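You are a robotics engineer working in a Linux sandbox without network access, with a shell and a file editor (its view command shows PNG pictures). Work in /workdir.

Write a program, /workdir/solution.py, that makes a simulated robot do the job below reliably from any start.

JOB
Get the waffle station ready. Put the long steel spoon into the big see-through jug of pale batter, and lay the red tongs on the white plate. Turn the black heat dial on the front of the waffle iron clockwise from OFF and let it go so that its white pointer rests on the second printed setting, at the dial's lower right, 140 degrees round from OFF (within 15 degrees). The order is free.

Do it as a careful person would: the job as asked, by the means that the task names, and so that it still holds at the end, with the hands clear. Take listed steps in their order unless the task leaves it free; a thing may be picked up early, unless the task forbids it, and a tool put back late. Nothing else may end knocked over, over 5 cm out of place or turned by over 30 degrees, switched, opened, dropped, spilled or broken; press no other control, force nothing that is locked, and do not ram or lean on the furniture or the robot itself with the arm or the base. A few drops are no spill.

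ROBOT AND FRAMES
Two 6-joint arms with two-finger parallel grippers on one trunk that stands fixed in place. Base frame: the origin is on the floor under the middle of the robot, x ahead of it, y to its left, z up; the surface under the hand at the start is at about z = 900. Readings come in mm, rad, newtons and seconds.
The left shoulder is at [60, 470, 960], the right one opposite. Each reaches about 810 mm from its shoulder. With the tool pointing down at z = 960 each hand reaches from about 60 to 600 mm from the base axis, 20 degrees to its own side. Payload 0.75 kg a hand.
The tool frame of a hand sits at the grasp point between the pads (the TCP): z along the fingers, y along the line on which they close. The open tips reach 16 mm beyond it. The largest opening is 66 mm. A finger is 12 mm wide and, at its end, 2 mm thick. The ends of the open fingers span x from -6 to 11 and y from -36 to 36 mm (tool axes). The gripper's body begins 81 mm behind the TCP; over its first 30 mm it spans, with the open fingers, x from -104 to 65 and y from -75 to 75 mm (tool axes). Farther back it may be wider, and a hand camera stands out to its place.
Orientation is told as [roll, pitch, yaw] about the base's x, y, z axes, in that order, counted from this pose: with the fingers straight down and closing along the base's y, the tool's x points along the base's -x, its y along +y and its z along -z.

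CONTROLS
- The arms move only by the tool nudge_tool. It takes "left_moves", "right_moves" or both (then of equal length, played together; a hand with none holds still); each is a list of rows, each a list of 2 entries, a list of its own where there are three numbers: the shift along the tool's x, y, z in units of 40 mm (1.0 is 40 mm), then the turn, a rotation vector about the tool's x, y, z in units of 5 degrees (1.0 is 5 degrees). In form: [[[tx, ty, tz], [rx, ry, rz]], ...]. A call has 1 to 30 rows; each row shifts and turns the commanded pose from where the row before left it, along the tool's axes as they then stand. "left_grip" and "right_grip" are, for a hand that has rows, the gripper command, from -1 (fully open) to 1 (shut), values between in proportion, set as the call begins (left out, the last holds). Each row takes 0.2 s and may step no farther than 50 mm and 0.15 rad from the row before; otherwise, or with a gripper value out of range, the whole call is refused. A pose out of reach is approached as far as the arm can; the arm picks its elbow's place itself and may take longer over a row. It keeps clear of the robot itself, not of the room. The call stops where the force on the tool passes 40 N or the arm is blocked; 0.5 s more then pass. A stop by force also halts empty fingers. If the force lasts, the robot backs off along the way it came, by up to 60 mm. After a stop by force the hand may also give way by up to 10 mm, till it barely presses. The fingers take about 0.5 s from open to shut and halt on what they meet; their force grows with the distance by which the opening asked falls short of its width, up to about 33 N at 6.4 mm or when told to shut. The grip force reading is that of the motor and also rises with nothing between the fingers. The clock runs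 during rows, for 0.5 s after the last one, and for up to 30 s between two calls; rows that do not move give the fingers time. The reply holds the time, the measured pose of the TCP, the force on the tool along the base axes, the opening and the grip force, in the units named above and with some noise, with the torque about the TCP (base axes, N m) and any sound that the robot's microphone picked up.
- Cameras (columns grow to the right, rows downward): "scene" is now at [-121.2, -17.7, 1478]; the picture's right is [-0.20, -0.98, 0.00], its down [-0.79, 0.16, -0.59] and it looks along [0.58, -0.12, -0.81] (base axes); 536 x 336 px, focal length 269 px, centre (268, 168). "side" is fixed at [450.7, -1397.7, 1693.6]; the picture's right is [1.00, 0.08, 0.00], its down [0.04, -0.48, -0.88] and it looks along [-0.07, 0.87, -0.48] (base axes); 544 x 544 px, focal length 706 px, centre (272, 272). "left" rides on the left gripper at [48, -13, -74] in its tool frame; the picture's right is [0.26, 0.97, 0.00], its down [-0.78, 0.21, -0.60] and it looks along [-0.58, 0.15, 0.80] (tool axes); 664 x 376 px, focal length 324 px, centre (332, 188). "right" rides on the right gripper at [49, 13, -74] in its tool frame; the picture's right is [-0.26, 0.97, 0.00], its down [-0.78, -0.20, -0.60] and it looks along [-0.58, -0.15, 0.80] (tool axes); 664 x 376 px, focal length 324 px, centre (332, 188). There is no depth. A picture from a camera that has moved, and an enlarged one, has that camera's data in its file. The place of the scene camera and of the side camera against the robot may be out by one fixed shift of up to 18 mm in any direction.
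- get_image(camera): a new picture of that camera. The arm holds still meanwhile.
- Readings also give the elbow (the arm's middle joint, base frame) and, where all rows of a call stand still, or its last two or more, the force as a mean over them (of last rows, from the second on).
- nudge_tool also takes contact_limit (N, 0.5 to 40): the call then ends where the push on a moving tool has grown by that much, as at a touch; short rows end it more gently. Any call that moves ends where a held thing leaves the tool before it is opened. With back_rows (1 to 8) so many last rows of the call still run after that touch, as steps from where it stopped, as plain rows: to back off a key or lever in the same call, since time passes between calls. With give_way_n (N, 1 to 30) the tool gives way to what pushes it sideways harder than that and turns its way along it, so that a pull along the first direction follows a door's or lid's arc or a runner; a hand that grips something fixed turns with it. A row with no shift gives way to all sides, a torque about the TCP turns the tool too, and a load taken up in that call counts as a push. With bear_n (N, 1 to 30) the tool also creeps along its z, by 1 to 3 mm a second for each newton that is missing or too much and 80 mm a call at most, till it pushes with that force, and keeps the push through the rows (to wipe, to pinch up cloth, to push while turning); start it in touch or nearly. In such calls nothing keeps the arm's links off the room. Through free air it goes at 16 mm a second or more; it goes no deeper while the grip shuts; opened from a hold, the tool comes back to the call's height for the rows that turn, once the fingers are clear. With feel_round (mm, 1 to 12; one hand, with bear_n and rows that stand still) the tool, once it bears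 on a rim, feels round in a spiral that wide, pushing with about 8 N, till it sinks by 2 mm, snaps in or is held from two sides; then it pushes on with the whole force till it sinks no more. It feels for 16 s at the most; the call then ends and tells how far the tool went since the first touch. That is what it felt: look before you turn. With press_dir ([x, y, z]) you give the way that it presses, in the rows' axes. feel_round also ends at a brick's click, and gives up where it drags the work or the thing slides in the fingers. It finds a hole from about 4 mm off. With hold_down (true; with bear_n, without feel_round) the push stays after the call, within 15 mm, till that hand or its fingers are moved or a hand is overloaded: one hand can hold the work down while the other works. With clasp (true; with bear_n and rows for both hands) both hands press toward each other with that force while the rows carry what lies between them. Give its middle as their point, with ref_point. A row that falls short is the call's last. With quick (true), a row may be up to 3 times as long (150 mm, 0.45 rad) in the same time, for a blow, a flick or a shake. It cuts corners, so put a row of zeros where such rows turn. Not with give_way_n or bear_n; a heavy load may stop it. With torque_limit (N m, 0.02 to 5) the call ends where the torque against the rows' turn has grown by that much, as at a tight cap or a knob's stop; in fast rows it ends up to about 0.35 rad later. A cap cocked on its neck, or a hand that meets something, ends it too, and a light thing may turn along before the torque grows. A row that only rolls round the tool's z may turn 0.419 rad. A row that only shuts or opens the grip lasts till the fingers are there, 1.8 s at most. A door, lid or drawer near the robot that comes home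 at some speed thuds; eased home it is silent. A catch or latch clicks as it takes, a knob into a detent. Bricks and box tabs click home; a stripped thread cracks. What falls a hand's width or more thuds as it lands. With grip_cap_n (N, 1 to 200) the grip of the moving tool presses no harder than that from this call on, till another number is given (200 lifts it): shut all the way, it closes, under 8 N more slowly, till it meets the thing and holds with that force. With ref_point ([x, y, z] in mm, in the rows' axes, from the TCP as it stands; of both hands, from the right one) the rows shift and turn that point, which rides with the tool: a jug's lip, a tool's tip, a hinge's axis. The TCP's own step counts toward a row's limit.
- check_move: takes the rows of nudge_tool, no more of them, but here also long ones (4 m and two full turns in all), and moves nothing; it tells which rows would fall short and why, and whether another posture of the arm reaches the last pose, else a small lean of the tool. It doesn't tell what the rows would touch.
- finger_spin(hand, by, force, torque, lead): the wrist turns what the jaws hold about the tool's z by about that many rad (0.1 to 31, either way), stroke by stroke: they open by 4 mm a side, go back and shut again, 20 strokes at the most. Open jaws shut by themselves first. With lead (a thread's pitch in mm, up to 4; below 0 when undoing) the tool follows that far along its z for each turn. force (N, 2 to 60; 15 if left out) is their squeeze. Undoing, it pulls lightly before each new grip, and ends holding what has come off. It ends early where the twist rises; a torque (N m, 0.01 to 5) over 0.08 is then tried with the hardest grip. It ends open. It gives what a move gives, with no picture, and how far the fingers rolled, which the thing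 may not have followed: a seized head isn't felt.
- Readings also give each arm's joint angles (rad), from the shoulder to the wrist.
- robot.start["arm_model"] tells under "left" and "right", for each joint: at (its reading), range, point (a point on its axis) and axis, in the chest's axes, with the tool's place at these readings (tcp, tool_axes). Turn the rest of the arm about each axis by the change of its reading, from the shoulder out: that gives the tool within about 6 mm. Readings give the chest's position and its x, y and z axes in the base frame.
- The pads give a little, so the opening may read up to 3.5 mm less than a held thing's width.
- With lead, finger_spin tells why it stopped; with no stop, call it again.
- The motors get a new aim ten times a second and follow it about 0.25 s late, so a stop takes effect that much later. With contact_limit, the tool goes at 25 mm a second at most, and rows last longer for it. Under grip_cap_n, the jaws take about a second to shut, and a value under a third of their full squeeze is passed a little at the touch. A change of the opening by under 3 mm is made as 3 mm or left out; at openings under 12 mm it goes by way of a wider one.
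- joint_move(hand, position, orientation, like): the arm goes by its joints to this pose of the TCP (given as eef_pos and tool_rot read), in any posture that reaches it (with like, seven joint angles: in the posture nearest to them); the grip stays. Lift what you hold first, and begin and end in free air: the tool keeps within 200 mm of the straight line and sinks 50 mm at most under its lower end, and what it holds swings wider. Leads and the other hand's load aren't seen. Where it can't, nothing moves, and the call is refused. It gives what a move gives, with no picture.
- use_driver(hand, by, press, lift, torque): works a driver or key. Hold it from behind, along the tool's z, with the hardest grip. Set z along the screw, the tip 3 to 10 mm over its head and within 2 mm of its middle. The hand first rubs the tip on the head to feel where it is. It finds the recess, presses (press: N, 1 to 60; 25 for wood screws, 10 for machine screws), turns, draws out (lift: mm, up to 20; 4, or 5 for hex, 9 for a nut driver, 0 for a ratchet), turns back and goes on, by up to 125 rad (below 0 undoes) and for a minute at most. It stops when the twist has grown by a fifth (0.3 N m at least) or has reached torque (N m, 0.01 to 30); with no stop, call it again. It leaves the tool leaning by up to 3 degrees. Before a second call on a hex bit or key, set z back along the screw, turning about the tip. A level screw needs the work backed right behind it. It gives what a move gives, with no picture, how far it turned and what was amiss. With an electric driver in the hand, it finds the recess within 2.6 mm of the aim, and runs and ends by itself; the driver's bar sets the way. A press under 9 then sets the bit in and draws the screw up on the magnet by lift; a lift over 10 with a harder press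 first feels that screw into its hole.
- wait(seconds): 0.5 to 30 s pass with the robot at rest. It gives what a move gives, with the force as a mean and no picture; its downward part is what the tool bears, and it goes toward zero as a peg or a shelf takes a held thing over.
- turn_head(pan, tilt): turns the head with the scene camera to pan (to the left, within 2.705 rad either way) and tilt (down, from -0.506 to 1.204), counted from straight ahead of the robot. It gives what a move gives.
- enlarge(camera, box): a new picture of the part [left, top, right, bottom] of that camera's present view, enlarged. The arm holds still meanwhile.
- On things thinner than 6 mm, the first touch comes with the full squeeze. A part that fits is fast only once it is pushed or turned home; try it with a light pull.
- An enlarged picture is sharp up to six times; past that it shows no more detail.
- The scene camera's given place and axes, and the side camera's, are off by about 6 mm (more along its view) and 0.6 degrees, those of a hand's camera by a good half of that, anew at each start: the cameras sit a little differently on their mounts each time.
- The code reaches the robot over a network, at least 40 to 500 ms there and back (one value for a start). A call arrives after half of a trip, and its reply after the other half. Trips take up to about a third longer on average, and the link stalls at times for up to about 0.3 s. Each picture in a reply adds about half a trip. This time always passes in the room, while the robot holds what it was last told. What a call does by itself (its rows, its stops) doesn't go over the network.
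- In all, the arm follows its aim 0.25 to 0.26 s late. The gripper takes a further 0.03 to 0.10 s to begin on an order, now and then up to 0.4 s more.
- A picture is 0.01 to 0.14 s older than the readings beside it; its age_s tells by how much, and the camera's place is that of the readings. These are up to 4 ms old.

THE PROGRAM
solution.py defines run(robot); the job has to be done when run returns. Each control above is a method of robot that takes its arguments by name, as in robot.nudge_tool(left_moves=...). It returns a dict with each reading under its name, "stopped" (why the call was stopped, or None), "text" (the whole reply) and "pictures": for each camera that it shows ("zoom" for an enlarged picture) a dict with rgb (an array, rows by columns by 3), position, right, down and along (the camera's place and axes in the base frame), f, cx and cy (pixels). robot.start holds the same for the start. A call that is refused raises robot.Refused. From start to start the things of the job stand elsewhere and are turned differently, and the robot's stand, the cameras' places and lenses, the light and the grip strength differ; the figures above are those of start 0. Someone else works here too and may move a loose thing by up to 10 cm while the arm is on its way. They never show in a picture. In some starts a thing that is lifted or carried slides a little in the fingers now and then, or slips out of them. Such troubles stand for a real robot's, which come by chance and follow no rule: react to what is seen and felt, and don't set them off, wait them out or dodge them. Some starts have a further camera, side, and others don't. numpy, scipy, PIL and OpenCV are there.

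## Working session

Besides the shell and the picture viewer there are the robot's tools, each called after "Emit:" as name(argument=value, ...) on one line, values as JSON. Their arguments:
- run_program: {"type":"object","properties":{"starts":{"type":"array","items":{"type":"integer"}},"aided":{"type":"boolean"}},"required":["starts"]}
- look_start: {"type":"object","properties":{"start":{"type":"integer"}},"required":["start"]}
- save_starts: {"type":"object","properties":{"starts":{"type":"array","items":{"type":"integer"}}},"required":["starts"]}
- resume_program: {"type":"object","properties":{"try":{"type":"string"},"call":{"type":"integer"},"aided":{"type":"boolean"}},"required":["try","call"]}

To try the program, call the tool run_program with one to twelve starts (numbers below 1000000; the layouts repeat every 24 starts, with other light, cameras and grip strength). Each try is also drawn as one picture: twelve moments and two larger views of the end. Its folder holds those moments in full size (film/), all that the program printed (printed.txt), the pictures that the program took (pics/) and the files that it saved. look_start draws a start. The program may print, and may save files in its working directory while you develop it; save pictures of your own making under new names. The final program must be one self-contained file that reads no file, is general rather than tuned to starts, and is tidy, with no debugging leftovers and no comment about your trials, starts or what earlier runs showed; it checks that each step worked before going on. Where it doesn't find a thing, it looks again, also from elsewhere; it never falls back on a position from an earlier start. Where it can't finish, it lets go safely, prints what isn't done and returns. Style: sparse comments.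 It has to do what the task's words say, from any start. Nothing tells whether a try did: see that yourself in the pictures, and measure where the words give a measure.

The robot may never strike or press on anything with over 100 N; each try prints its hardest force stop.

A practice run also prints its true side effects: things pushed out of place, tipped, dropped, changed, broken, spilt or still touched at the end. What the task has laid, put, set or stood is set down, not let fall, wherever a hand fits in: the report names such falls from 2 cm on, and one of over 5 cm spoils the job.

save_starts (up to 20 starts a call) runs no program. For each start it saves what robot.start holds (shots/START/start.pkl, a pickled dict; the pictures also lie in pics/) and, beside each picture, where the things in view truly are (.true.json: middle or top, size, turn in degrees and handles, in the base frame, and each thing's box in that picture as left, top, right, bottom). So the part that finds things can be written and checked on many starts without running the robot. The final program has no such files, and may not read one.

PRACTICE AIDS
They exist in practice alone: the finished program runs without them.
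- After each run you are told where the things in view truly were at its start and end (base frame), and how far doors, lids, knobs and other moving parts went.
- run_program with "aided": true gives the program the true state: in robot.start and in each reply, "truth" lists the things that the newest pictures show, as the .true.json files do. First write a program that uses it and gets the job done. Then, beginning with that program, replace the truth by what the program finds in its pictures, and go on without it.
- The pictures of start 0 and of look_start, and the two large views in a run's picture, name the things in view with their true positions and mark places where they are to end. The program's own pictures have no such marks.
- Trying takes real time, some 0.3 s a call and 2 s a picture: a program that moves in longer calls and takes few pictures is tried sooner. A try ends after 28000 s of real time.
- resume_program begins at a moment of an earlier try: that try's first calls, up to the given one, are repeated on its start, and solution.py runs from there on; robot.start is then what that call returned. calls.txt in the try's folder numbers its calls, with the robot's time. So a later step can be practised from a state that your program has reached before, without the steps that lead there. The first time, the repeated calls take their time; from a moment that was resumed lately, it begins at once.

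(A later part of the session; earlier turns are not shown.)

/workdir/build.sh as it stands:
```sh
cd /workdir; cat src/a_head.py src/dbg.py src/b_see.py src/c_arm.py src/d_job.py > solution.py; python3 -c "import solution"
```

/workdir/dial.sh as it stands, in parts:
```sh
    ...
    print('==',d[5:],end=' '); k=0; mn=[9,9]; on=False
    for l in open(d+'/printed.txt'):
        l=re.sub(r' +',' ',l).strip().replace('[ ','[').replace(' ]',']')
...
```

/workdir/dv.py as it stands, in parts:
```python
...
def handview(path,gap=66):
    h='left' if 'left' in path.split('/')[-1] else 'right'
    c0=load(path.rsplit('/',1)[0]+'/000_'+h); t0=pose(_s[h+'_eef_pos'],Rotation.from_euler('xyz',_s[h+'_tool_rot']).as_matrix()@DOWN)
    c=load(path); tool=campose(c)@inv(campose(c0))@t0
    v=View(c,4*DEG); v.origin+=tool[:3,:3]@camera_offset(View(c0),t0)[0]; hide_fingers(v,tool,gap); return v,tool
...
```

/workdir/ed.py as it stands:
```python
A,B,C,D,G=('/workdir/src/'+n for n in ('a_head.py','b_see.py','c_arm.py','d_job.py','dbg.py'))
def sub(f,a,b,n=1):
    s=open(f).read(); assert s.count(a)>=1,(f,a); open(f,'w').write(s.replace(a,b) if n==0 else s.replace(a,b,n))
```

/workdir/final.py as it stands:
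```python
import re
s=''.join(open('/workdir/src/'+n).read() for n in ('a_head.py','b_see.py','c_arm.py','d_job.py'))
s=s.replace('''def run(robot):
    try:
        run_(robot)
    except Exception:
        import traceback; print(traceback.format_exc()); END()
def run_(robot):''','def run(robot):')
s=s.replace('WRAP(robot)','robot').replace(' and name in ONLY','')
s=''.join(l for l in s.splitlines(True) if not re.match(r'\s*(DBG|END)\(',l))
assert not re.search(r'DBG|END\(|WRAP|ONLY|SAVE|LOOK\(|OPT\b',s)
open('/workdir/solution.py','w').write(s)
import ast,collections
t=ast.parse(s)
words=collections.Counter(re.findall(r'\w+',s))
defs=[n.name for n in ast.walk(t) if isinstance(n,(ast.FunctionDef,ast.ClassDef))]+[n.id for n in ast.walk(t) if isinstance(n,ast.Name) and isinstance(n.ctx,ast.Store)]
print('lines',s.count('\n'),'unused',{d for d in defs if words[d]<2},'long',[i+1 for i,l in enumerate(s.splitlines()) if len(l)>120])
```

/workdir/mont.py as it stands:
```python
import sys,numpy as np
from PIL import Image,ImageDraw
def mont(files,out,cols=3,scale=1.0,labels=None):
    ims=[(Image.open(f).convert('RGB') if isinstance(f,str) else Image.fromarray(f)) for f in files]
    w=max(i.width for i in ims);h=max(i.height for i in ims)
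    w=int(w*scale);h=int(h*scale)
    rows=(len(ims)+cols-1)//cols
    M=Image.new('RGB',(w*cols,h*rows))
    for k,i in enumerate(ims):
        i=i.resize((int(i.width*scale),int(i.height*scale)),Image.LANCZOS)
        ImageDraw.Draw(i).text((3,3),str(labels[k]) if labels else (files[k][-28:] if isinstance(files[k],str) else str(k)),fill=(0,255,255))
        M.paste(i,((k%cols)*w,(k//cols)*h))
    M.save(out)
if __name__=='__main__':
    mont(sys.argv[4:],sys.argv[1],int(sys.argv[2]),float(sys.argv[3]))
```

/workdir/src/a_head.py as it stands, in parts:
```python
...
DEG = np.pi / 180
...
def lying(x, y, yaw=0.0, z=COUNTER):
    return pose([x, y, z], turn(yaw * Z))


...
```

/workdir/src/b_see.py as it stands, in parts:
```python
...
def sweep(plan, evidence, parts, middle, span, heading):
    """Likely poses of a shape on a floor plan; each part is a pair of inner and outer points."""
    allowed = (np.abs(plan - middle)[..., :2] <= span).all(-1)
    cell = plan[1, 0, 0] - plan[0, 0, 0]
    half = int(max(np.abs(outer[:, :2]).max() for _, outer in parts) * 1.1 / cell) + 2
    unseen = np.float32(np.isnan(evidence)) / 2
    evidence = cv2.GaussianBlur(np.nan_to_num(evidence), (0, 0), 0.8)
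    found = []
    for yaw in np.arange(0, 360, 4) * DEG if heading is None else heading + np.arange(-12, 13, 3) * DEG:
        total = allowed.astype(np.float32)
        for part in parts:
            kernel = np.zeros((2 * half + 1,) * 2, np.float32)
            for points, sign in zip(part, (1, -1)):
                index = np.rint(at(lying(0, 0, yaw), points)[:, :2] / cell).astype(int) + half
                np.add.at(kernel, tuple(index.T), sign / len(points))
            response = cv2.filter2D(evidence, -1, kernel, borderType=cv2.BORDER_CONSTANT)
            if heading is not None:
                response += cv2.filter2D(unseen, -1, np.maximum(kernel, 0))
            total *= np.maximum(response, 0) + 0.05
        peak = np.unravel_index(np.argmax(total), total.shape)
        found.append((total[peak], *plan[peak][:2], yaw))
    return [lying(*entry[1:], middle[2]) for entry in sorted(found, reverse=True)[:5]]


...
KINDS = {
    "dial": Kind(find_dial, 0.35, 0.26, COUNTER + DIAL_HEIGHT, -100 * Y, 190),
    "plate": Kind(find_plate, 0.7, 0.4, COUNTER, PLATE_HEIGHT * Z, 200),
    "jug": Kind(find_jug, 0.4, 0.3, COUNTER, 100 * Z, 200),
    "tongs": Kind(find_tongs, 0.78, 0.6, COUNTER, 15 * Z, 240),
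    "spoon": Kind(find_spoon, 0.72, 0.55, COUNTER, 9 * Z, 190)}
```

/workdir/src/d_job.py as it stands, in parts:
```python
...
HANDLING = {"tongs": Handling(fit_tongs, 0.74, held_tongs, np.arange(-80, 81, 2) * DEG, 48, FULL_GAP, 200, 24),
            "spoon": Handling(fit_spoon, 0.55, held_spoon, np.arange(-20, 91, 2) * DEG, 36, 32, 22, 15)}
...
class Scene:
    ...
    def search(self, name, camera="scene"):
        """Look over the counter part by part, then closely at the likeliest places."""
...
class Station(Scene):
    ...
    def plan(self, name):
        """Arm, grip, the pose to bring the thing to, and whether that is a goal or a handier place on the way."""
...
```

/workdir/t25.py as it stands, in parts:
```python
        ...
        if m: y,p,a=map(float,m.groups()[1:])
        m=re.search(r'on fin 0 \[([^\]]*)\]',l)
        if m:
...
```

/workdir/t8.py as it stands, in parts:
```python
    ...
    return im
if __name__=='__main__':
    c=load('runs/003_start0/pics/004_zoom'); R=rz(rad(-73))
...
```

View /workdir/v/a.png

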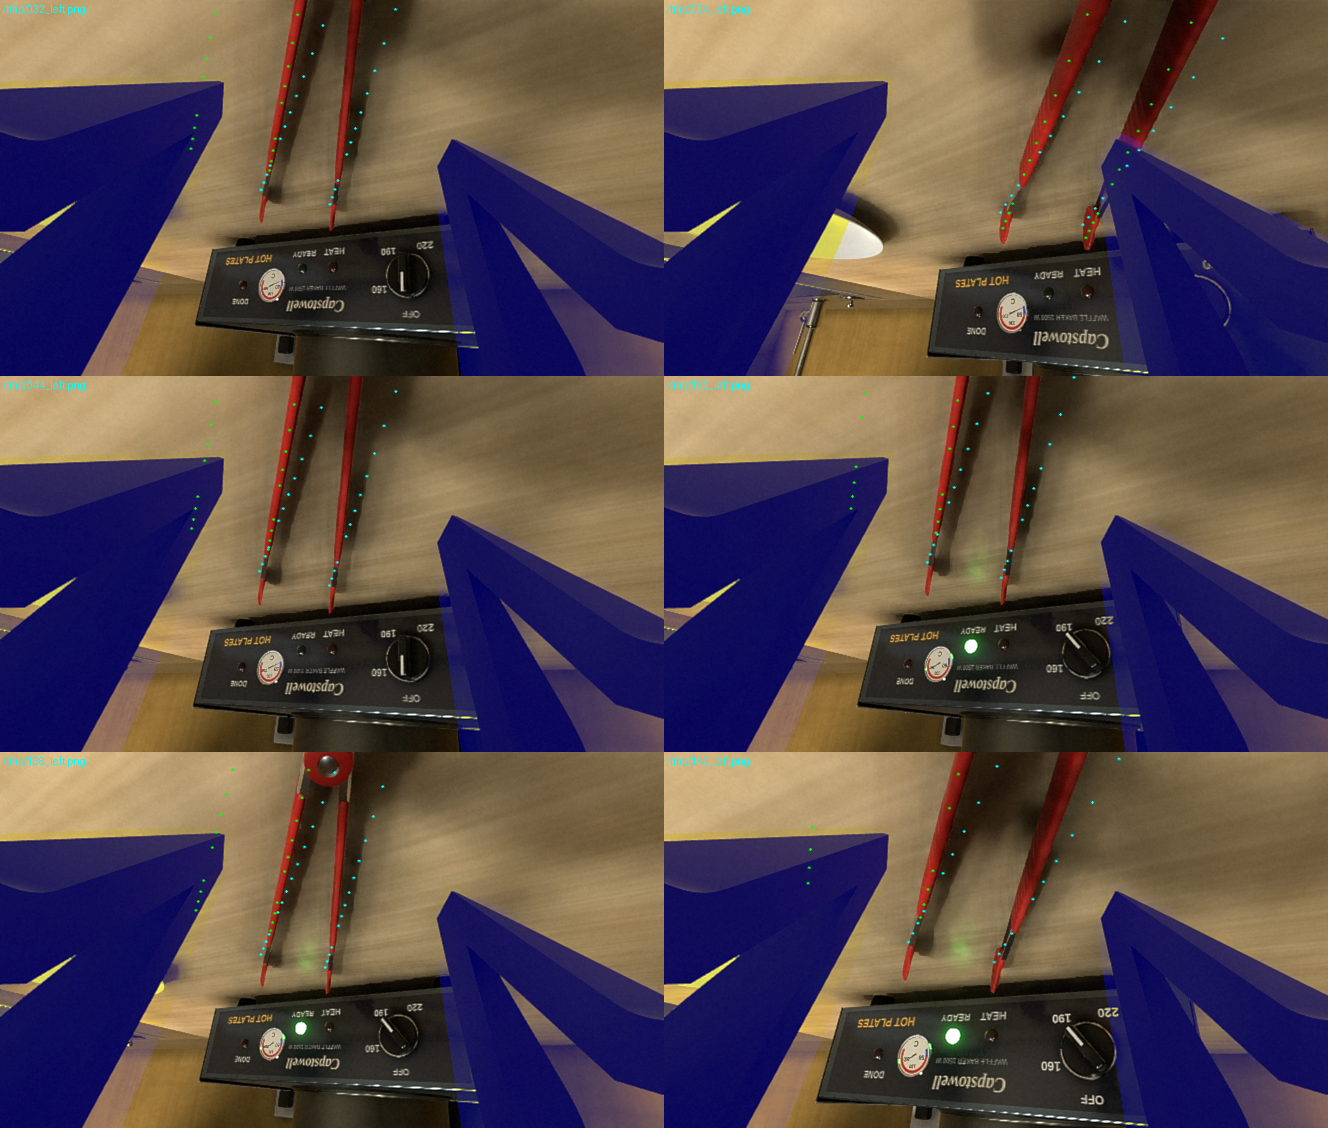

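```bash
cd /workdir && cat > t37.py <<'E'
from dv import *
import re,os
from multiprocessing import Pool
S.QUIET=True
num=lambda s:[np.array([float(x) for x in b.split()]) for b in re.findall(r'\[([^\]]*)\]',s)]
cases=[]
for d in sorted(glob.glob('runs/03[01236]_*')):
    pics=sorted(f[:-4] for f in glob.glob(d+'/pics/*.png') if re.search('left|right',f) and '/000_' not in f); k=0; yaw={}
    for l in open(d+'/printed.txt'):
        w=l.split()
        if not w: continue
        if w[0]=='spot' and 'None' not in l and w[1] in HANDLING: yaw[w[1]]=num(l)[2][2]*DEG
        if w[0] in('sight','near','knob'):
            if w[0]=='sight' and w[1] in HANDLING and 'None' not in l:
                n=num(l); cases.append((pics[k],w[1],n[0]-n[2],yaw[w[1]],float(w[2]),n[2]))
            k+=1
    assert k==len(pics),(d,k,len(pics))
def f(c):
    cv2.setNumThreads(1)
    v,_=handview(c[0]); F,q=KINDS[c[1]].find(v,c[2],60,c[3]); return F[:3,3]-c[2],q
if __name__=='__main__':
    R=Pool(4).map(f,cases); print(len(cases))
    for c,(o,q) in zip(cases,R):
        if norm(o-c[5])>15 or q<0.72 or norm(o[:2])>35: print(c[0][5:],c[1],'was',c[4],c[5],'now',round(q,2),o)
E
echo OLD; time python3 t37.py
cat > e9.py <<'E'
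from ed import *
sub(B,'''    unseen = np.float32(np.isnan(evidence)) / 2
    evidence = cv2.GaussianBlur(np.nan_to_num(evidence), (0, 0), 0.8)
    found = []
    for yaw in np.arange(0, 360, 4) * DEG if heading is None else heading + np.arange(-12, 13, 3) * DEG:
        total = allowed.astype(np.float32)
''','''    unseen = np.float32(np.isnan(evidence))
    evidence = cv2.GaussianBlur(np.nan_to_num(evidence), (0, 0), 0.8)

    def best_place(yaw, benefit):
        total = allowed.astype(np.float32)
''')
sub(B,'''            if heading is not None:
                response += cv2.filter2D(unseen, -1, np.maximum(kernel, 0))
''','''            if benefit:
                response += benefit * cv2.filter2D(unseen, -1, np.maximum(kernel, 0))
''')
sub(B,'''        found.append((total[peak], *plan[peak][:2], yaw))
    return [lying(*entry[1:], middle[2]) for entry in sorted(found, reverse=True)[:5]]
''','''        return total[peak], *plan[peak][:2], yaw

    def likeliest(yaws, benefit, count):
        found = sorted((best_place(yaw, benefit) for yaw in yaws), reverse=True)
        return [lying(*entry[1:], middle[2]) for entry in found[:count]]

    if heading is None:
        return likeliest(np.arange(0, 360, 4) * DEG, 0, 5)
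    yaws = heading + np.arange(-12, 13, 3) * DEG
    return [lying(*middle[:2], heading, middle[2]), *likeliest(yaws, 0, 3), *likeliest(yaws, 0.5, 4)]
''')
sub(B,'''each part is a pair of inner and outer points."""''','''each part is a pair of inner and outer points.

    Where the heading is known, parts that are out of view may get the benefit of the doubt.
    """''')
E
python3 e9.py && bash build.sh && echo NEW && time python3 t37.py
```

```text
OLD
123
031_start31/pics/049_left tongs was 0.95 [-4.7 17.  -4.9] now 0.95 [-7.4 35.  -1.3]
031_start31/pics/069_left tongs was 0.95 [ 2.6 13.8  3.2] now 1.0 [-25.9  55.6 -24.3]
031_start31/pics/112_left spoon was 0.87 [  9.2   1.5 -13. ] now 0.85 [20.7  4.3 13. ]
032_start57/pics/132_left spoon was 0.86 [13.2  4.9 -9.9] now 0.88 [ 4.3 11.3  3. ]
032_start59/pics/019_left tongs was 0.92 [-10.    9.5   0. ] now 0.92 [  5.4  14.9 -14. ]
032_start59/pics/127_left spoon was 0.9 [-14.    7.4   0. ] now 0.92 [-12.4 -13.   -6. ]
032_start60/pics/091_left spoon was 0.89 [ 1.4 17.2  1.8] now 0.88 [ -2.1  16.8 -27. ]
032_start63/pics/019_right tongs was 0.95 [ 25.4 -26.1  -6. ] now 0.98 [ 24.9 -26.   -6. ]
032_start63/pics/079_right tongs was 0.9 [ 30.4 -20.8  -5.7] now 0.9 [ 30.2 -20.4  -5.9]
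033_start74/pics/019_left tongs was 0.58 [-30.4  26.5 -22.7] now 0.98 [-27.5 -34.7   6.3]
033_start74/pics/106_left spoon was 0.93 [-26.9 -15.3  -1. ] now 0.93 [-38.2  -1.8   0. ]
033_start82/pics/018_right tongs was 0.96 [ 40.9 -30.2   6.9] now 0.96 [ 41.7 -29.4   6.3]
036_start1221/pics/032_left tongs was 0.67 [-49.8 -16.9 -10. ] now 0.67 [-48.2 -19.  -11.8]
036_start1221/pics/044_left tongs was 0.67 [-52.4 -14.7  -8.6] now 0.71 [-41.5 -25.3 -17.2]
036_start1221/pics/092_left spoon was 0.71 [  3.4 -23.3   1. ] now 0.71 [  3.4 -22.4   1. ]
036_start1221/pics/130_left tongs was 0.58 [-47.9 -21.2 -23.2] now 0.58 [-51.6 -18.5 -16.9]
036_start1221/pics/138_left tongs was 0.85 [ 15.7 -16.4 -17.8] now 0.75 [-55.9  -9.1 -12.5]
NEW
123
031_start31/pics/049_left tongs was 0.95 [-4.7 17.  -4.9] now 0.95 [-7.4 35.  -1.3]
031_start31/pics/069_left tongs was 0.95 [ 2.6 13.8  3.2] now 1.0 [-25.9  55.6 -24.3]
031_start31/pics/112_left spoon was 0.87 [  9.2   1.5 -13. ] now 0.85 [20.7  4.5 13. ]
032_start57/pics/132_left spoon was 0.86 [13.2  4.9 -9.9] now 0.88 [ 4.3 11.3  3. ]
032_start59/pics/019_left tongs was 0.92 [-10.    9.5   0. ] now 0.92 [  5.3  14.6 -13.8]
032_start59/pics/127_left spoon was 0.9 [-14.    7.4   0. ] now 0.92 [-12.4 -13.   -6. ]
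032_start60/pics/091_left spoon was 0.89 [ 1.4 17.2  1.8] now 0.88 [ -2.1  16.8 -27. ]
032_start63/pics/019_right tongs was 0.95 [ 25.4 -26.1  -6. ] now 0.98 [ 24.9 -26.1  -6. ]
032_start63/pics/079_right tongs was 0.9 [ 30.4 -20.8  -5.7] now 0.9 [ 30.  -20.6  -5.5]
033_start74/pics/019_left tongs was 0.58 [-30.4  26.5 -22.7] now 0.98 [-27.5 -34.7   6.3]
033_start74/pics/106_left spoon was 0.93 [-26.9 -15.3  -1. ] now 0.93 [-38.2  -1.8   0. ]
033_start82/pics/018_right tongs was 0.96 [ 40.9 -30.2   6.9] now 0.96 [ 41.7 -29.4   6.3]
036_start1221/pics/032_left tongs was 0.67 [-49.8 -16.9 -10. ] now 1.0 [ -4.3  -6.3 -21.4]
036_start1221/pics/044_left tongs was 0.67 [-52.4 -14.7  -8.6] now 1.0 [ -3.2  -8.  -21.2]
036_start1221/pics/092_left spoon was 0.71 [  3.4 -23.3   1. ] now 0.71 [  3.4 -22.4   1. ]
036_start1221/pics/130_left tongs was 0.58 [-47.9 -21.2 -23.2] now 0.95 [  7.5 -13.9  14.9]
036_start1221/pics/138_left tongs was 0.85 [ 15.7 -16.4 -17.8] now 0.95 [  1.6  -8.7 -19.1]
real	0m18.494s
user	0m34.265s
sys	0m1.706s

real	0m27.436s
user	0m51.267s
sys	0m2.677s
```

```bash
cd /workdir && grep -h -B0 "held thing left" runs/0[23]*/printed.txt -H | sed 's/printed.txt://; s/  */ /g' | cut -c6-150; grep -c "slipped" runs/03[0-6]*/printed.txt | grep -v ':0'
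```

```text
022_start17/[502.9, -59.8, 951.8] [-7.0, -11.4, -2.4] 0.0 23.5 stopped in row 1 (right hand): the held thing left 0.0

023_start1/ #63 t92.1 l 21 {} [510.5 44.1 967.3] F [ 1. -3. 1.] gap 0.00 16.90 stopped in row 13 (left hand): the held thing left the tool; the c

028_start27/ #85 t143.1 l 11 {} [359.7 335.3 955.9] F [ 3. -2. 1.] gap 0.00 26.30 stopped in row 8 (left hand): the held thing left the tool; the

031_start38/ #118 t202.1 l 30 {} [ 301.1 146.8 1203.2] F [ 1. -2. 2.] gap 0.00 21.60 stopped in row 10 (left hand): the held thing left the tool;

031_start41/ #61 t96.6 r 20 {} [504.8 -62. 952. ] F [3. 5. 1.] gap 0.00 25.70 stopped in row 10 (right hand): the held thing left the tool; the c

031_start41/ #86 t142.8 r 19 {} [506.5 -58.7 961.6] F [-1. -2. -0.] gap 0.00 26.10 stopped in row 13 (right hand): the held thing left the tool; 

032_start57/ #117 t204.1 l 10 {} [294.8 347.1 972.4] F [-0. 0. -0.] gap 0.00 26.00 stopped in row 8 (left hand): the held thing left the tool; th

032_start60/ #119 t203.9 l 11 {} [279.7 193.4 953.2] F [-1. -3. 1.] gap 0.00 26.20 stopped in row 7 (left hand): the held thing left the tool; th

033_start78/ #125 t203.8 l 11 {} [289.5 253.6 988.1] F [-3. 6. -3.] gap 0.00 25.30 stopped in row 11 (left hand): the held thing left the tool; t

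036_start1226/ #114 t205.0 l 30 {} [ 414.8 404.1 1194.8] F [ 2. -2. 2.] gap 0.00 25.90 stopped in row 17 (left hand): the held thing left the too

036_start1232/ #88 t169.3 r 4 {} [546.1 -12.1 978.6] F [-6. -8. -0.] gap 0.00 25.90 stopped in row 4 (right hand): the held thing left the tool; 

036_start1232/Trouble: the right arm was stopped: stopped in row 4 (right hand): the held thing left the tool; the commanded pose is now the meas
runs/031_start38/printed.txt:1
runs/032_start57/printed.txt:1
runs/032_start60/printed.txt:1
runs/033_start78/printed.txt:1
runs/034_start1202/printed.txt:1
runs/036_start1226/printed.txt:1
```

```bash
cd /workdir && python3 final.py && cp solution.py final_037.py && rm -rf src_037 && cp -r src src_037 && grep -nE "DBG|ONLY|WRAP|END\(|SAVE|open\(|pickle" solution.py; tail -32 solution.py; md5sum solution.py
```

```text
lines 1313 unused {'run'} long []

    def undone(self):
        done = {"tongs": self.tongs_laid and "tongs" in self.seen and self.on_plate(self.where["tongs"][:3, 3], 45),
                "dial": self.dial_set(), "spoon": self.spoon_in_jug}
        order = ["tongs", "dial", "spoon"]
        if {"plate", "tongs"} <= self.seen:
            if self.before_dial(self.where["plate"][:3, 3]) > self.before_dial(self.where["tongs"][:3, 3]):
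                order = ["dial", "tongs", "spoon"]
        return [name for name in order if not done[name]]


def run(robot):
    station = Station(robot)
    steps = {"tongs": station.move_tongs, "dial": station.turn_dial, "spoon": station.move_spoon}
    tries = Counter()
    for _ in range(len(steps) * TRIES + 4):
        try:
            station.clear()
            station.survey()
            todo = [name for name in station.undone() if tries[name] < TRIES]
            if not todo:
                break
            name = min(todo, key=lambda step: tries[step] // 3)
            tries[name] += 1
            steps[name]()
        except (Trouble, robot.Refused) as trouble:
            print("Trouble:", trouble)
            station.failures[station.way] += 1
    with suppress(Trouble, robot.Refused):
        station.let_go()
    for name in station.undone():
        print("Not done:", TASKS[name])
ae964487a00f6abd6080699c0a97707c  solution.py
```

Emit:
run_program(starts=[2412,2413,2414,2415,2416,2417,2418,2419,2420,2421,2422,2423])

```text
start 2412: the program ran to its end; ended at 325 s after 166 calls; force stops 0; side effects: none; picture: runs/037_start2412/film.png
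truly, at the start (base frame, mm): spoon middle [313.0, 218.0, 909.0], turned -168.0 degrees; batter jug middle [575.0, 326.0, 973.0], turned 65.0 degrees; tongs middle [324.0, -4.0, 915.0], turned 42.0 degrees; side plate middle [352.0, -381.0, 910.0], turned 130.0 degrees; waffle heat dial middle [532.0, -19.0, 964.0], turned to 0.0 degrees (shut 0.0, open 210.0)
truly, at the end (base frame, mm): spoon middle [589.0, 297.0, 993.0], turned -173.0 degrees; batter jug middle [575.0, 326.0, 973.0], turned 65.0 degrees; tongs middle [356.0, -388.0, 932.0], turned -123.0 degrees; side plate middle [352.0, -381.0, 910.0], turned 131.0 degrees; waffle heat dial middle [532.0, -19.0, 964.0], turned to 139.5 degrees (shut 0.0, open 210.0); blender speed dial middle [650.0, 671.0, 1066.0], turned to 0.0 degrees (shut 0.0, open 120.0)
truly, parts that move: waffle heat dial turns from 0 (shut) to 210 (open) degrees: 0 at the start, 0 to 140.6 on the way, 139.5 at the end; blender speed dial turns from 0 (shut) to 120 (open) degrees: 0 at the start, 0 to 0 on the way, 0 at the end; top counter unit drawer slides from 0 (shut) to 475 (open) mm: 0 at the start, 0 to 0 on the way, 0 at the end; waffle iron lid turns from 0 (shut) to 86 (open) degrees: -0 at the start, -0 to -0 on the way, -0 at the end; second counter unit drawer slides from 0 (shut) to 475 (open) mm: 0 at the start, 0 to 0 on the way, 0 at the end; pulse key slides from 0 (shut) to 2 (open) mm: -0 at the start, -0 to -0 on the way, -0 at the end; right counter cupboard door turns from 0 (shut) to 108 (open) degrees: 0 at the start, 0 to 0 on the way, 0 at the end; frothing disc turns from 0 (shut) to 360 (open) degrees: 0 at the start, 0 to 0 on the way, 0 at the end
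Trouble: the tongs cannot be seen under the hand
Trouble: the spoon slipped out of the fingers

start 2413: the program ran to its end; ended at 181 s after 117 calls; force stops 0; side effects: none; picture: runs/037_start2413/film.png
truly, at the start (base frame, mm): spoon middle [326.0, 206.0, 909.0], turned 46.0 degrees; batter jug middle [554.0, 292.0, 973.0], turned -28.0 degrees; tongs middle [335.0, -37.0, 915.0], turned 25.0 degrees; side plate middle [341.0, -320.0, 910.0], turned -67.0 degrees; waffle heat dial middle [532.0, 31.0, 964.0], turned to 0.0 degrees (shut 0.0, open 210.0); blender speed dial middle [650.0, 721.0, 1066.0], turned to 0.0 degrees (shut 0.0, open 120.0)
truly, at the end (base frame, mm): spoon middle [565.0, 295.0, 992.0], turned 170.0 degrees; batter jug middle [556.0, 292.0, 973.0], turned -28.0 degrees; tongs middle [321.0, -305.0, 932.0], turned 41.0 degrees; side plate middle [341.0, -320.0, 910.0], turned -67.0 degrees; waffle heat dial middle [532.0, 31.0, 964.0], turned to 137.0 degrees (shut 0.0, open 210.0)
truly, parts that move: waffle heat dial turns from 0 (shut) to 210 (open) degrees: 0 at the start, 0 to 138.6 on the way, 137 at the end; blender speed dial turns from 0 (shut) to 120 (open) degrees: 0 at the start, 0 to 0 on the way, 0 at the end; top counter unit drawer slides from 0 (shut) to 475 (open) mm: 0 at the start, 0 to 0 on the way, 0 at the end; second counter unit drawer slides from 0 (shut) to 475 (open) mm: 0 at the start, 0 to 0 on the way, 0 at the end; waffle iron lid turns from 0 (shut) to 86 (open) degrees: -0 at the start, -0 to -0 on the way, -0 at the end
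Trouble: the tongs cannot be seen under the hand

start 2414: the program ran to its end; ended at 313 s after 188 calls; force stops 0; side effects: none; picture: runs/037_start2414/film.png
truly, at the start (base frame, mm): spoon middle [347.0, 174.0, 909.0], turned 160.0 degrees; batter jug middle [537.0, 153.0, 973.0], turned -79.0 degrees; tongs middle [367.0, -154.0, 915.0], turned 141.0 degrees; side plate middle [360.0, -507.0, 910.0], turned -151.0 degrees; waffle heat dial middle [532.0, -19.0, 964.0], turned to 0.0 degrees (shut 0.0, open 210.0); blender speed dial middle [650.0, 671.0, 1066.0], turned to 0.0 degrees (shut 0.0, open 120.0)
truly, at the end (base frame, mm): spoon middle [558.0, 154.0, 994.0], turned 162.0 degrees; batter jug middle [537.0, 153.0, 973.0], turned -79.0 degrees; tongs middle [342.0, -494.0, 932.0], turned 48.0 degrees; side plate middle [360.0, -507.0, 910.0], turned -151.0 degrees; waffle heat dial middle [532.0, -19.0, 964.0], turned to 138.7 degrees (shut 0.0, open 210.0); blender speed dial middle [650.0, 671.0, 1066.0], turned to 0.0 degrees (shut 0.0, open 120.0)
truly, parts that move: waffle heat dial turns from 0 (shut) to 210 (open) degrees: 0 at the start, 0 to 138.7 on the way, 138.7 at the end; blender speed dial turns from 0 (shut) to 120 (open) degrees: 0 at the start, 0 to 0 on the way, 0 at the end; top counter unit drawer slides from 0 (shut) to 475 (open) mm: 0 at the start, 0 to 0 on the way, 0 at the end; waffle iron lid turns from 0 (shut) to 86 (open) degrees: -0 at the start, -0 to -0 on the way, -0 at the end; second counter unit drawer slides from 0 (shut) to 475 (open) mm: 0 at the start, 0 to 0 on the way, 0 at the end
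Trouble: the spoon slipped out of the fingers

start 2415: the program ran to its end; ended at 264 s after 135 calls; force stops 0; side effects: none; picture: runs/037_start2415/film.png
truly, at the start (base frame, mm): spoon middle [398.0, 242.0, 909.0], turned 167.0 degrees; batter jug middle [501.0, 421.0, 973.0], turned 101.0 degrees; tongs middle [368.0, 35.0, 915.0], turned 38.0 degrees; side plate middle [338.0, -261.0, 910.0], turned -1.0 degrees; waffle heat dial middle [532.0, 31.0, 964.0], turned to 0.0 degrees (shut 0.0, open 210.0); blender speed dial middle [650.0, 721.0, 1066.0], turned to 0.0 degrees (shut 0.0, open 120.0)
truly, at the end (base frame, mm): spoon middle [519.0, 401.0, 989.0], turned 159.0 degrees; batter jug middle [501.0, 420.0, 973.0], turned 102.0 degrees; tongs middle [307.0, -263.0, 930.0], turned 131.0 degrees; side plate middle [338.0, -261.0, 910.0], turned 0.0 degrees; waffle heat dial middle [532.0, 31.0, 964.0], turned to 134.0 degrees (shut 0.0, open 210.0)
truly, parts that move: waffle heat dial turns from 0 (shut) to 210 (open) degrees: 0 at the start, 0 to 138.3 on the way, 134 at the end; blender speed dial turns from 0 (shut) to 120 (open) degrees: 0 at the start, 0 to 0 on the way, 0 at the end; top counter unit drawer slides from 0 (shut) to 475 (open) mm: 0 at the start, 0 to 0 on the way, 0 at the end; second counter unit drawer slides from 0 (shut) to 475 (open) mm: 0 at the start, 0 to 0 on the way, 0 at the end; waffle iron lid turns from 0 (shut) to 86 (open) degrees: -0 at the start, -0 to -0 on the way, -0 at the end; blender hood turns from 0 (shut) to 98 (open) degrees: -0 at the start, -0 to -0 on the way, -0 at the end; frothing disc turns from 0 (shut) to 360 (open) degrees: 0 at the start, 0 to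 0 on the way, 0 at the end; pulse key slides from 0 (shut) to 2 (open) mm: -0 at the start, -0 to -0 on the way, -0 at the end

start 2416: the program ran to its end; ended at 204 s after 109 calls; force stops 0; side effects: none; picture: runs/037_start2416/film.png
truly, at the start (base frame, mm): spoon middle [312.0, 287.0, 909.0], turned 141.0 degrees; batter jug middle [590.0, 151.0, 973.0], turned -179.0 degrees; tongs middle [373.0, -85.0, 915.0], turned -179.0 degrees; side plate middle [345.0, -408.0, 910.0], turned -148.0 degrees; waffle heat dial middle [532.0, -19.0, 964.0], turned to 0.0 degrees (shut 0.0, open 210.0); blender speed dial middle [650.0, 671.0, 1066.0], turned to 0.0 degrees (shut 0.0, open 120.0)
truly, at the end (base frame, mm): spoon middle [630.0, 143.0, 994.0], turned 156.0 degrees; batter jug middle [588.0, 158.0, 973.0], turned 178.0 degrees; tongs middle [343.0, -414.0, 932.0], turned -136.0 degrees; side plate middle [345.0, -408.0, 910.0], turned -148.0 degrees; waffle heat dial middle [532.0, -19.0, 964.0], turned to 140.5 degrees (shut 0.0, open 210.0); blender speed dial middle [650.0, 671.0, 1066.0], turned to 0.0 degrees (shut 0.0, open 120.0)
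truly, parts that move: waffle heat dial turns from 0 (shut) to 210 (open) degrees: 0 at the start, 0 to 140.5 on the way, 140.5 at the end; blender speed dial turns from 0 (shut) to 120 (open) degrees: 0 at the start, 0 to 0 on the way, 0 at the end; top counter unit drawer slides from 0 (shut) to 475 (open) mm: 0 at the start, 0 to 0 on the way, 0 at the end; second counter unit drawer slides from 0 (shut) to 475 (open) mm: 0 at the start, 0 to 0 on the way, 0 at the end; waffle iron lid turns from 0 (shut) to 86 (open) degrees: -0 at the start, -0 to -0 on the way, -0 at the end; right counter cupboard door turns from 0 (shut) to 108 (open) degrees: 0 at the start, 0 to 0 on the way, 0 at the end

start 2417: the program ran to its end; ended at 237 s after 157 calls; force stops 0; side effects: none; picture: runs/037_start2417/film.png
truly, at the start (base frame, mm): spoon middle [339.0, 196.0, 909.0], turned -4.0 degrees; batter jug middle [570.0, 252.0, 973.0], turned -129.0 degrees; tongs middle [342.0, 2.0, 915.0], turned -172.0 degrees; side plate middle [348.0, -241.0, 910.0], turned 11.0 degrees; waffle heat dial middle [532.0, -69.0, 964.0], turned to 0.0 degrees (shut 0.0, open 210.0); blender speed dial middle [650.0, 621.0, 1066.0], turned to 0.0 degrees (shut 0.0, open 120.0)
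truly, at the end (base frame, mm): spoon middle [599.0, 251.0, 992.0], turned 149.0 degrees; batter jug middle [570.0, 252.0, 973.0], turned -129.0 degrees; tongs middle [332.0, -255.0, 932.0], turned 135.0 degrees; side plate middle [348.0, -241.0, 910.0], turned 12.0 degrees; waffle heat dial middle [532.0, -69.0, 964.0], turned to 139.2 degrees (shut 0.0, open 210.0); blender speed dial middle [650.0, 621.0, 1066.0], turned to 0.0 degrees (shut 0.0, open 120.0)
truly, parts that move: waffle heat dial turns from 0 (shut) to 210 (open) degrees: 0 at the start, 0 to 139.2 on the way, 139.2 at the end; blender speed dial turns from 0 (shut) to 120 (open) degrees: 0 at the start, 0 to 0 on the way, 0 at the end; top counter unit drawer slides from 0 (shut) to 475 (open) mm: 0 at the start, 0 to 0 on the way, 0 at the end; second counter unit drawer slides from 0 (shut) to 475 (open) mm: 0 at the start, 0 to 0 on the way, 0 at the end; waffle iron lid turns from 0 (shut) to 86 (open) degrees: -0 at the start, -0 to -0 on the way, -0 at the end; right counter cupboard door turns from 0 (shut) to 108 (open) degrees: 0 at the start, 0 to 0 on the way, 0 at the end; blender hood turns from 0 (shut) to 98 (open) degrees: -0 at the start, -0 to -0 on the way, -0 at the end; frothing disc turns from 0 (shut) to 360 (open) degrees: 0 at the start, 0 to 0 on the way, 0 at the end
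Trouble: the right arm was stopped: stopped in row 3 (right hand): the held thing left the tool; the commanded pose is now the measured one

start 2418: the program ran to its end; ended at 187 s after 106 calls; force stops 0; side effects: none; picture: runs/037_start2418/film.png
truly, at the start (base frame, mm): spoon middle [278.0, 355.0, 909.0], turned 65.0 degrees; batter jug middle [595.0, 214.0, 973.0], turned -62.0 degrees; tongs middle [365.0, -39.0, 915.0], turned -80.0 degrees; side plate middle [388.0, -325.0, 910.0], turned 149.0 degrees; waffle heat dial middle [532.0, 31.0, 964.0], turned to 0.0 degrees (shut 0.0, open 210.0); blender speed dial middle [650.0, 721.0, 1066.0], turned to 0.0 degrees (shut 0.0, open 120.0)
truly, at the end (base frame, mm): spoon middle [607.0, 218.0, 991.0], turned 164.0 degrees; batter jug middle [595.0, 213.0, 973.0], turned -62.0 degrees; tongs middle [405.0, -316.0, 932.0], turned -118.0 degrees; side plate middle [388.0, -325.0, 910.0], turned 149.0 degrees; waffle heat dial middle [532.0, 31.0, 964.0], turned to 135.9 degrees (shut 0.0, open 210.0)
truly, parts that move: waffle heat dial turns from 0 (shut) to 210 (open) degrees: 0 at the start, 0 to 139.5 on the way, 135.9 at the end; blender speed dial turns from 0 (shut) to 120 (open) degrees: 0 at the start, 0 to 0 on the way, 0 at the end; top counter unit drawer slides from 0 (shut) to 475 (open) mm: 0 at the start, 0 to 0 on the way, 0 at the end; waffle iron lid turns from 0 (shut) to 86 (open) degrees: -0 at the start, -0 to -0 on the way, -0 at the end; second counter unit drawer slides from 0 (shut) to 475 (open) mm: 0 at the start, 0 to 0 on the way, 0 at the end; right counter cupboard door turns from 0 (shut) to 108 (open) degrees: 0 at the start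, 0 to 0 on the way, 0 at the end

start 2419: the program ran to its end; ended at 296 s after 162 calls; force stops 0; side effects: none; picture: runs/037_start2419/film.png
truly, at the start (base frame, mm): spoon middle [337.0, 185.0, 909.0], turned 89.0 degrees; batter jug middle [577.0, 313.0, 973.0], turned 50.0 degrees; tongs middle [431.0, -113.0, 915.0], turned -82.0 degrees; side plate middle [313.0, -396.0, 910.0], turned 164.0 degrees; waffle heat dial middle [532.0, -69.0, 964.0], turned to 0.0 degrees (shut 0.0, open 210.0); blender speed dial middle [650.0, 621.0, 1066.0], turned to 0.0 degrees (shut 0.0, open 120.0); pulse key middle [655.0, 691.0, 1059.0], slid to -0.0 (shut 0.0, open 2.0)
truly, at the end (base frame, mm): spoon middle [580.0, 287.0, 991.0], turned 154.0 degrees; batter jug middle [573.0, 311.0, 973.0], turned 52.0 degrees; tongs middle [294.0, -403.0, 932.0], turned 74.0 degrees; side plate middle [313.0, -396.0, 910.0], turned 164.0 degrees; waffle heat dial middle [532.0, -69.0, 964.0], turned to 139.3 degrees (shut 0.0, open 210.0); blender speed dial middle [650.0, 621.0, 1066.0], turned to 0.0 degrees (shut 0.0, open 120.0)
truly, parts that move: waffle heat dial turns from 0 (shut) to 210 (open) degrees: 0 at the start, 0 to 139.3 on the way, 139.3 at the end; blender speed dial turns from 0 (shut) to 120 (open) degrees: 0 at the start, 0 to 0 on the way, 0 at the end; pulse key slides from 0 (shut) to 2 (open) mm: -0 at the start, -0 to -0 on the way, -0 at the end; top counter unit drawer slides from 0 (shut) to 475 (open) mm: 0 at the start, 0 to 0 on the way, 0 at the end; waffle iron lid turns from 0 (shut) to 86 (open) degrees: -0 at the start, -0 to -0 on the way, -0 at the end; second counter unit drawer slides from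 0 (shut) to 475 (open) mm: 0 at the start, 0 to 0 on the way, 0 at the end; frothing disc turns from 0 (shut) to 360 (open) degrees: 0 at the start, 0 to 0 on the way, 0 at the end; blender hood turns from 0 (shut) to 98 (open) degrees: -0 at the start, -0 to -0 on the way, -0 at the end

start 2420: the program ran to its end; ended at 169 s after 107 calls; force stops 0; side effects: none; picture: runs/037_start2420/film.png
truly, at the start (base frame, mm): spoon middle [364.0, 158.0, 909.0], turned 10.0 degrees; batter jug middle [591.0, 248.0, 973.0], turned 3.0 degrees; tongs middle [371.0, -116.0, 915.0], turned 29.0 degrees; side plate middle [327.0, -358.0, 910.0], turned 6.0 degrees; waffle heat dial middle [532.0, 31.0, 964.0], turned to 0.0 degrees (shut 0.0, open 210.0)
truly, at the end (base frame, mm): spoon middle [594.0, 236.0, 991.0], turned 153.0 degrees; batter jug middle [592.0, 247.0, 973.0], turned 2.0 degrees; tongs middle [318.0, -353.0, 932.0], turned 61.0 degrees; side plate middle [327.0, -358.0, 910.0], turned 6.0 degrees; waffle heat dial middle [532.0, 31.0, 964.0], turned to 141.1 degrees (shut 0.0, open 210.0)
truly, parts that move: waffle heat dial turns from 0 (shut) to 210 (open) degrees: 0 at the start, 0 to 141.1 on the way, 141.1 at the end; top counter unit drawer slides from 0 (shut) to 475 (open) mm: 0 at the start, 0 to 0 on the way, 0 at the end; waffle iron lid turns from 0 (shut) to 86 (open) degrees: -0 at the start, -0 to -0 on the way, -0 at the end; second counter unit drawer slides from 0 (shut) to 475 (open) mm: 0 at the start, 0 to 0 on the way, 0 at the end; blender speed dial turns from 0 (shut) to 120 (open) degrees: 0 at the start, 0 to 0 on the way, 0 at the end

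start 2421: the program ran to its end; ended at 334 s after 207 calls; force stops 0; side effects: none; picture: runs/037_start2421/film.png
truly, at the start (base frame, mm): spoon middle [347.0, 205.0, 909.0], turned 4.0 degrees; batter jug middle [571.0, 325.0, 973.0], turned 6.0 degrees; tongs middle [390.0, -94.0, 915.0], turned 0.0 degrees; side plate middle [409.0, -321.0, 910.0], turned -83.0 degrees; waffle heat dial middle [582.0, -19.0, 964.0], turned to 0.0 degrees (shut 0.0, open 210.0)
truly, at the end (base frame, mm): spoon middle [576.0, 311.0, 990.0], turned 169.0 degrees; batter jug middle [575.0, 323.0, 973.0], turned 6.0 degrees; tongs middle [403.0, -293.0, 930.0], turned 45.0 degrees; side plate middle [409.0, -321.0, 910.0], turned -83.0 degrees; waffle heat dial middle [582.0, -19.0, 964.0], turned to 51.7 degrees (shut 0.0, open 210.0)
truly, parts that move: waffle heat dial turns from 0 (shut) to 210 (open) degrees: 0 at the start, 0 to 52.1 on the way, 51.7 at the end; top counter unit drawer slides from 0 (shut) to 475 (open) mm: 0 at the start, 0 to 0 on the way, 0 at the end; waffle iron lid turns from 0 (shut) to 86 (open) degrees: -0 at the start, -0 to -0 on the way, -0 at the end; second counter unit drawer slides from 0 (shut) to 475 (open) mm: 0 at the start, 0 to 0 on the way, 0 at the end; third counter unit drawer slides from 0 (shut) to 475 (open) mm: 0 at the start, 0 to 0 on the way, 0 at the end; blender speed dial turns from 0 (shut) to 120 (open) degrees: 0 at the start, 0 to 0 on the way, 0 at the end; pulse key slides from 0 (shut) to 2 (open) mm: -0 at the start, -0 to -0 on the way, -0 at the end; frothing disc turns from 0 (shut) to 360 (open) degrees: 0 at the start, 0 to 0 on the way, 0 at the end
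Trouble: the hand's camera does not find the dial
Trouble: the hand's camera does not find the dial
Trouble: the spoon cannot be seen under the hand
Trouble: the goal of the spoon is out of reach with this hold
Trouble: the hand's camera does not find the dial
Trouble: the hand's camera does not find the dial
Trouble: the hand's camera does not find the dial
Not done: dial on its second setting

start 2422: the program ran to its end; ended at 168 s after 107 calls; force stops 0; side effects: none; picture: runs/037_start2422/film.png
truly, at the start (base frame, mm): spoon middle [361.0, 380.0, 909.0], turned 5.0 degrees; batter jug middle [576.0, 228.0, 973.0], turned 113.0 degrees; tongs middle [269.0, -66.0, 915.0], turned -90.0 degrees; side plate middle [403.0, -424.0, 910.0], turned -73.0 degrees; waffle heat dial middle [532.0, 31.0, 964.0], turned to 0.0 degrees (shut 0.0, open 210.0); blender speed dial middle [650.0, 721.0, 1066.0], turned to 0.0 degrees (shut 0.0, open 120.0)
truly, at the end (base frame, mm): spoon middle [603.0, 198.0, 994.0], turned 117.0 degrees; batter jug middle [576.0, 228.0, 973.0], turned 113.0 degrees; tongs middle [420.0, -439.0, 932.0], turned -136.0 degrees; side plate middle [403.0, -424.0, 910.0], turned -73.0 degrees; waffle heat dial middle [532.0, 31.0, 964.0], turned to 140.3 degrees (shut 0.0, open 210.0)
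truly, parts that move: waffle heat dial turns from 0 (shut) to 210 (open) degrees: 0 at the start, 0 to 140.5 on the way, 140.3 at the end; blender speed dial turns from 0 (shut) to 120 (open) degrees: 0 at the start, 0 to 0 on the way, 0 at the end; top counter unit drawer slides from 0 (shut) to 475 (open) mm: 0 at the start, 0 to 0 on the way, 0 at the end; second counter unit drawer slides from 0 (shut) to 475 (open) mm: 0 at the start, 0 to 0 on the way, 0 at the end; waffle iron lid turns from 0 (shut) to 86 (open) degrees: -0 at the start, -0 to -0 on the way, -0 at the end; right counter cupboard door turns from 0 (shut) to 108 (open) degrees: 0 at the start, 0 to 0 on the way, 0 at the end

start 2423: the program ran to its end; ended at 232 s after 136 calls; force stops 0; side effects: none; picture: runs/037_start2423/film.png
truly, at the start (base frame, mm): spoon middle [291.0, 256.0, 909.0], turned -132.0 degrees; batter jug middle [527.0, 473.0, 973.0], turned 28.0 degrees; tongs middle [375.0, 25.0, 915.0], turned -144.0 degrees; side plate middle [358.0, -249.0, 910.0], turned -113.0 degrees; waffle heat dial middle [532.0, -19.0, 964.0], turned to 0.0 degrees (shut 0.0, open 210.0); blender speed dial middle [650.0, 671.0, 1066.0], turned to 0.0 degrees (shut 0.0, open 120.0)
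truly, at the end (base frame, mm): spoon middle [535.0, 458.0, 992.0], turned 173.0 degrees; batter jug middle [527.0, 472.0, 973.0], turned 28.0 degrees; tongs middle [360.0, -230.0, 932.0], turned -24.0 degrees; side plate middle [358.0, -249.0, 910.0], turned -113.0 degrees; waffle heat dial middle [532.0, -19.0, 964.0], turned to 141.5 degrees (shut 0.0, open 210.0); blender speed dial middle [650.0, 671.0, 1066.0], turned to 0.0 degrees (shut 0.0, open 120.0)
truly, parts that move: waffle heat dial turns from 0 (shut) to 210 (open) degrees: 0 at the start, 0 to 141.5 on the way, 141.5 at the end; blender speed dial turns from 0 (shut) to 120 (open) degrees: 0 at the start, 0 to 0 on the way, 0 at the end; top counter unit drawer slides from 0 (shut) to 475 (open) mm: 0 at the start, 0 to 0 on the way, 0 at the end; second counter unit drawer slides from 0 (shut) to 475 (open) mm: 0 at the start, 0 to 0 on the way, 0 at the end; waffle iron lid turns from 0 (shut) to 86 (open) degrees: -0 at the start, -0 to -0 on the way, -0 at the end; right counter cupboard door turns from 0 (shut) to 108 (open) degrees: 0 at the start, 0 to 0 on the way, 0 at the end; frothing disc turns from 0 (shut) to 360 (open) degrees: 0 at the start, 0 to 0 on the way, 0 at the end; blender hood turns from 0 (shut) to 98 (open) degrees: -0 at the start, -0 to -0 on the way, -0 at the end
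```

```bash
cd /workdir && bash build.sh && ls runs/037_start2421/pics | grep -E "left.png|right.png" | tr '\n' ' '; python3 mont.py v/a.png 4 0.55 $(ls runs/037_start2421/pics/* | grep -E "left.png|right.png" | tail -n +6)
```

```text
000_left.png 000_right.png 018_right.png 020_right.png 033_right.png 057_left.png 067_right.png 070_right.png 074_right.png 076_right.png 097_right.png 108_left.png 111_left.png 113_left.png 123_left.png 126_left.png 128_left.png 177_left.png 180_left.png 183_left.png 216_right.png 225_left.png 233_right.png 
```

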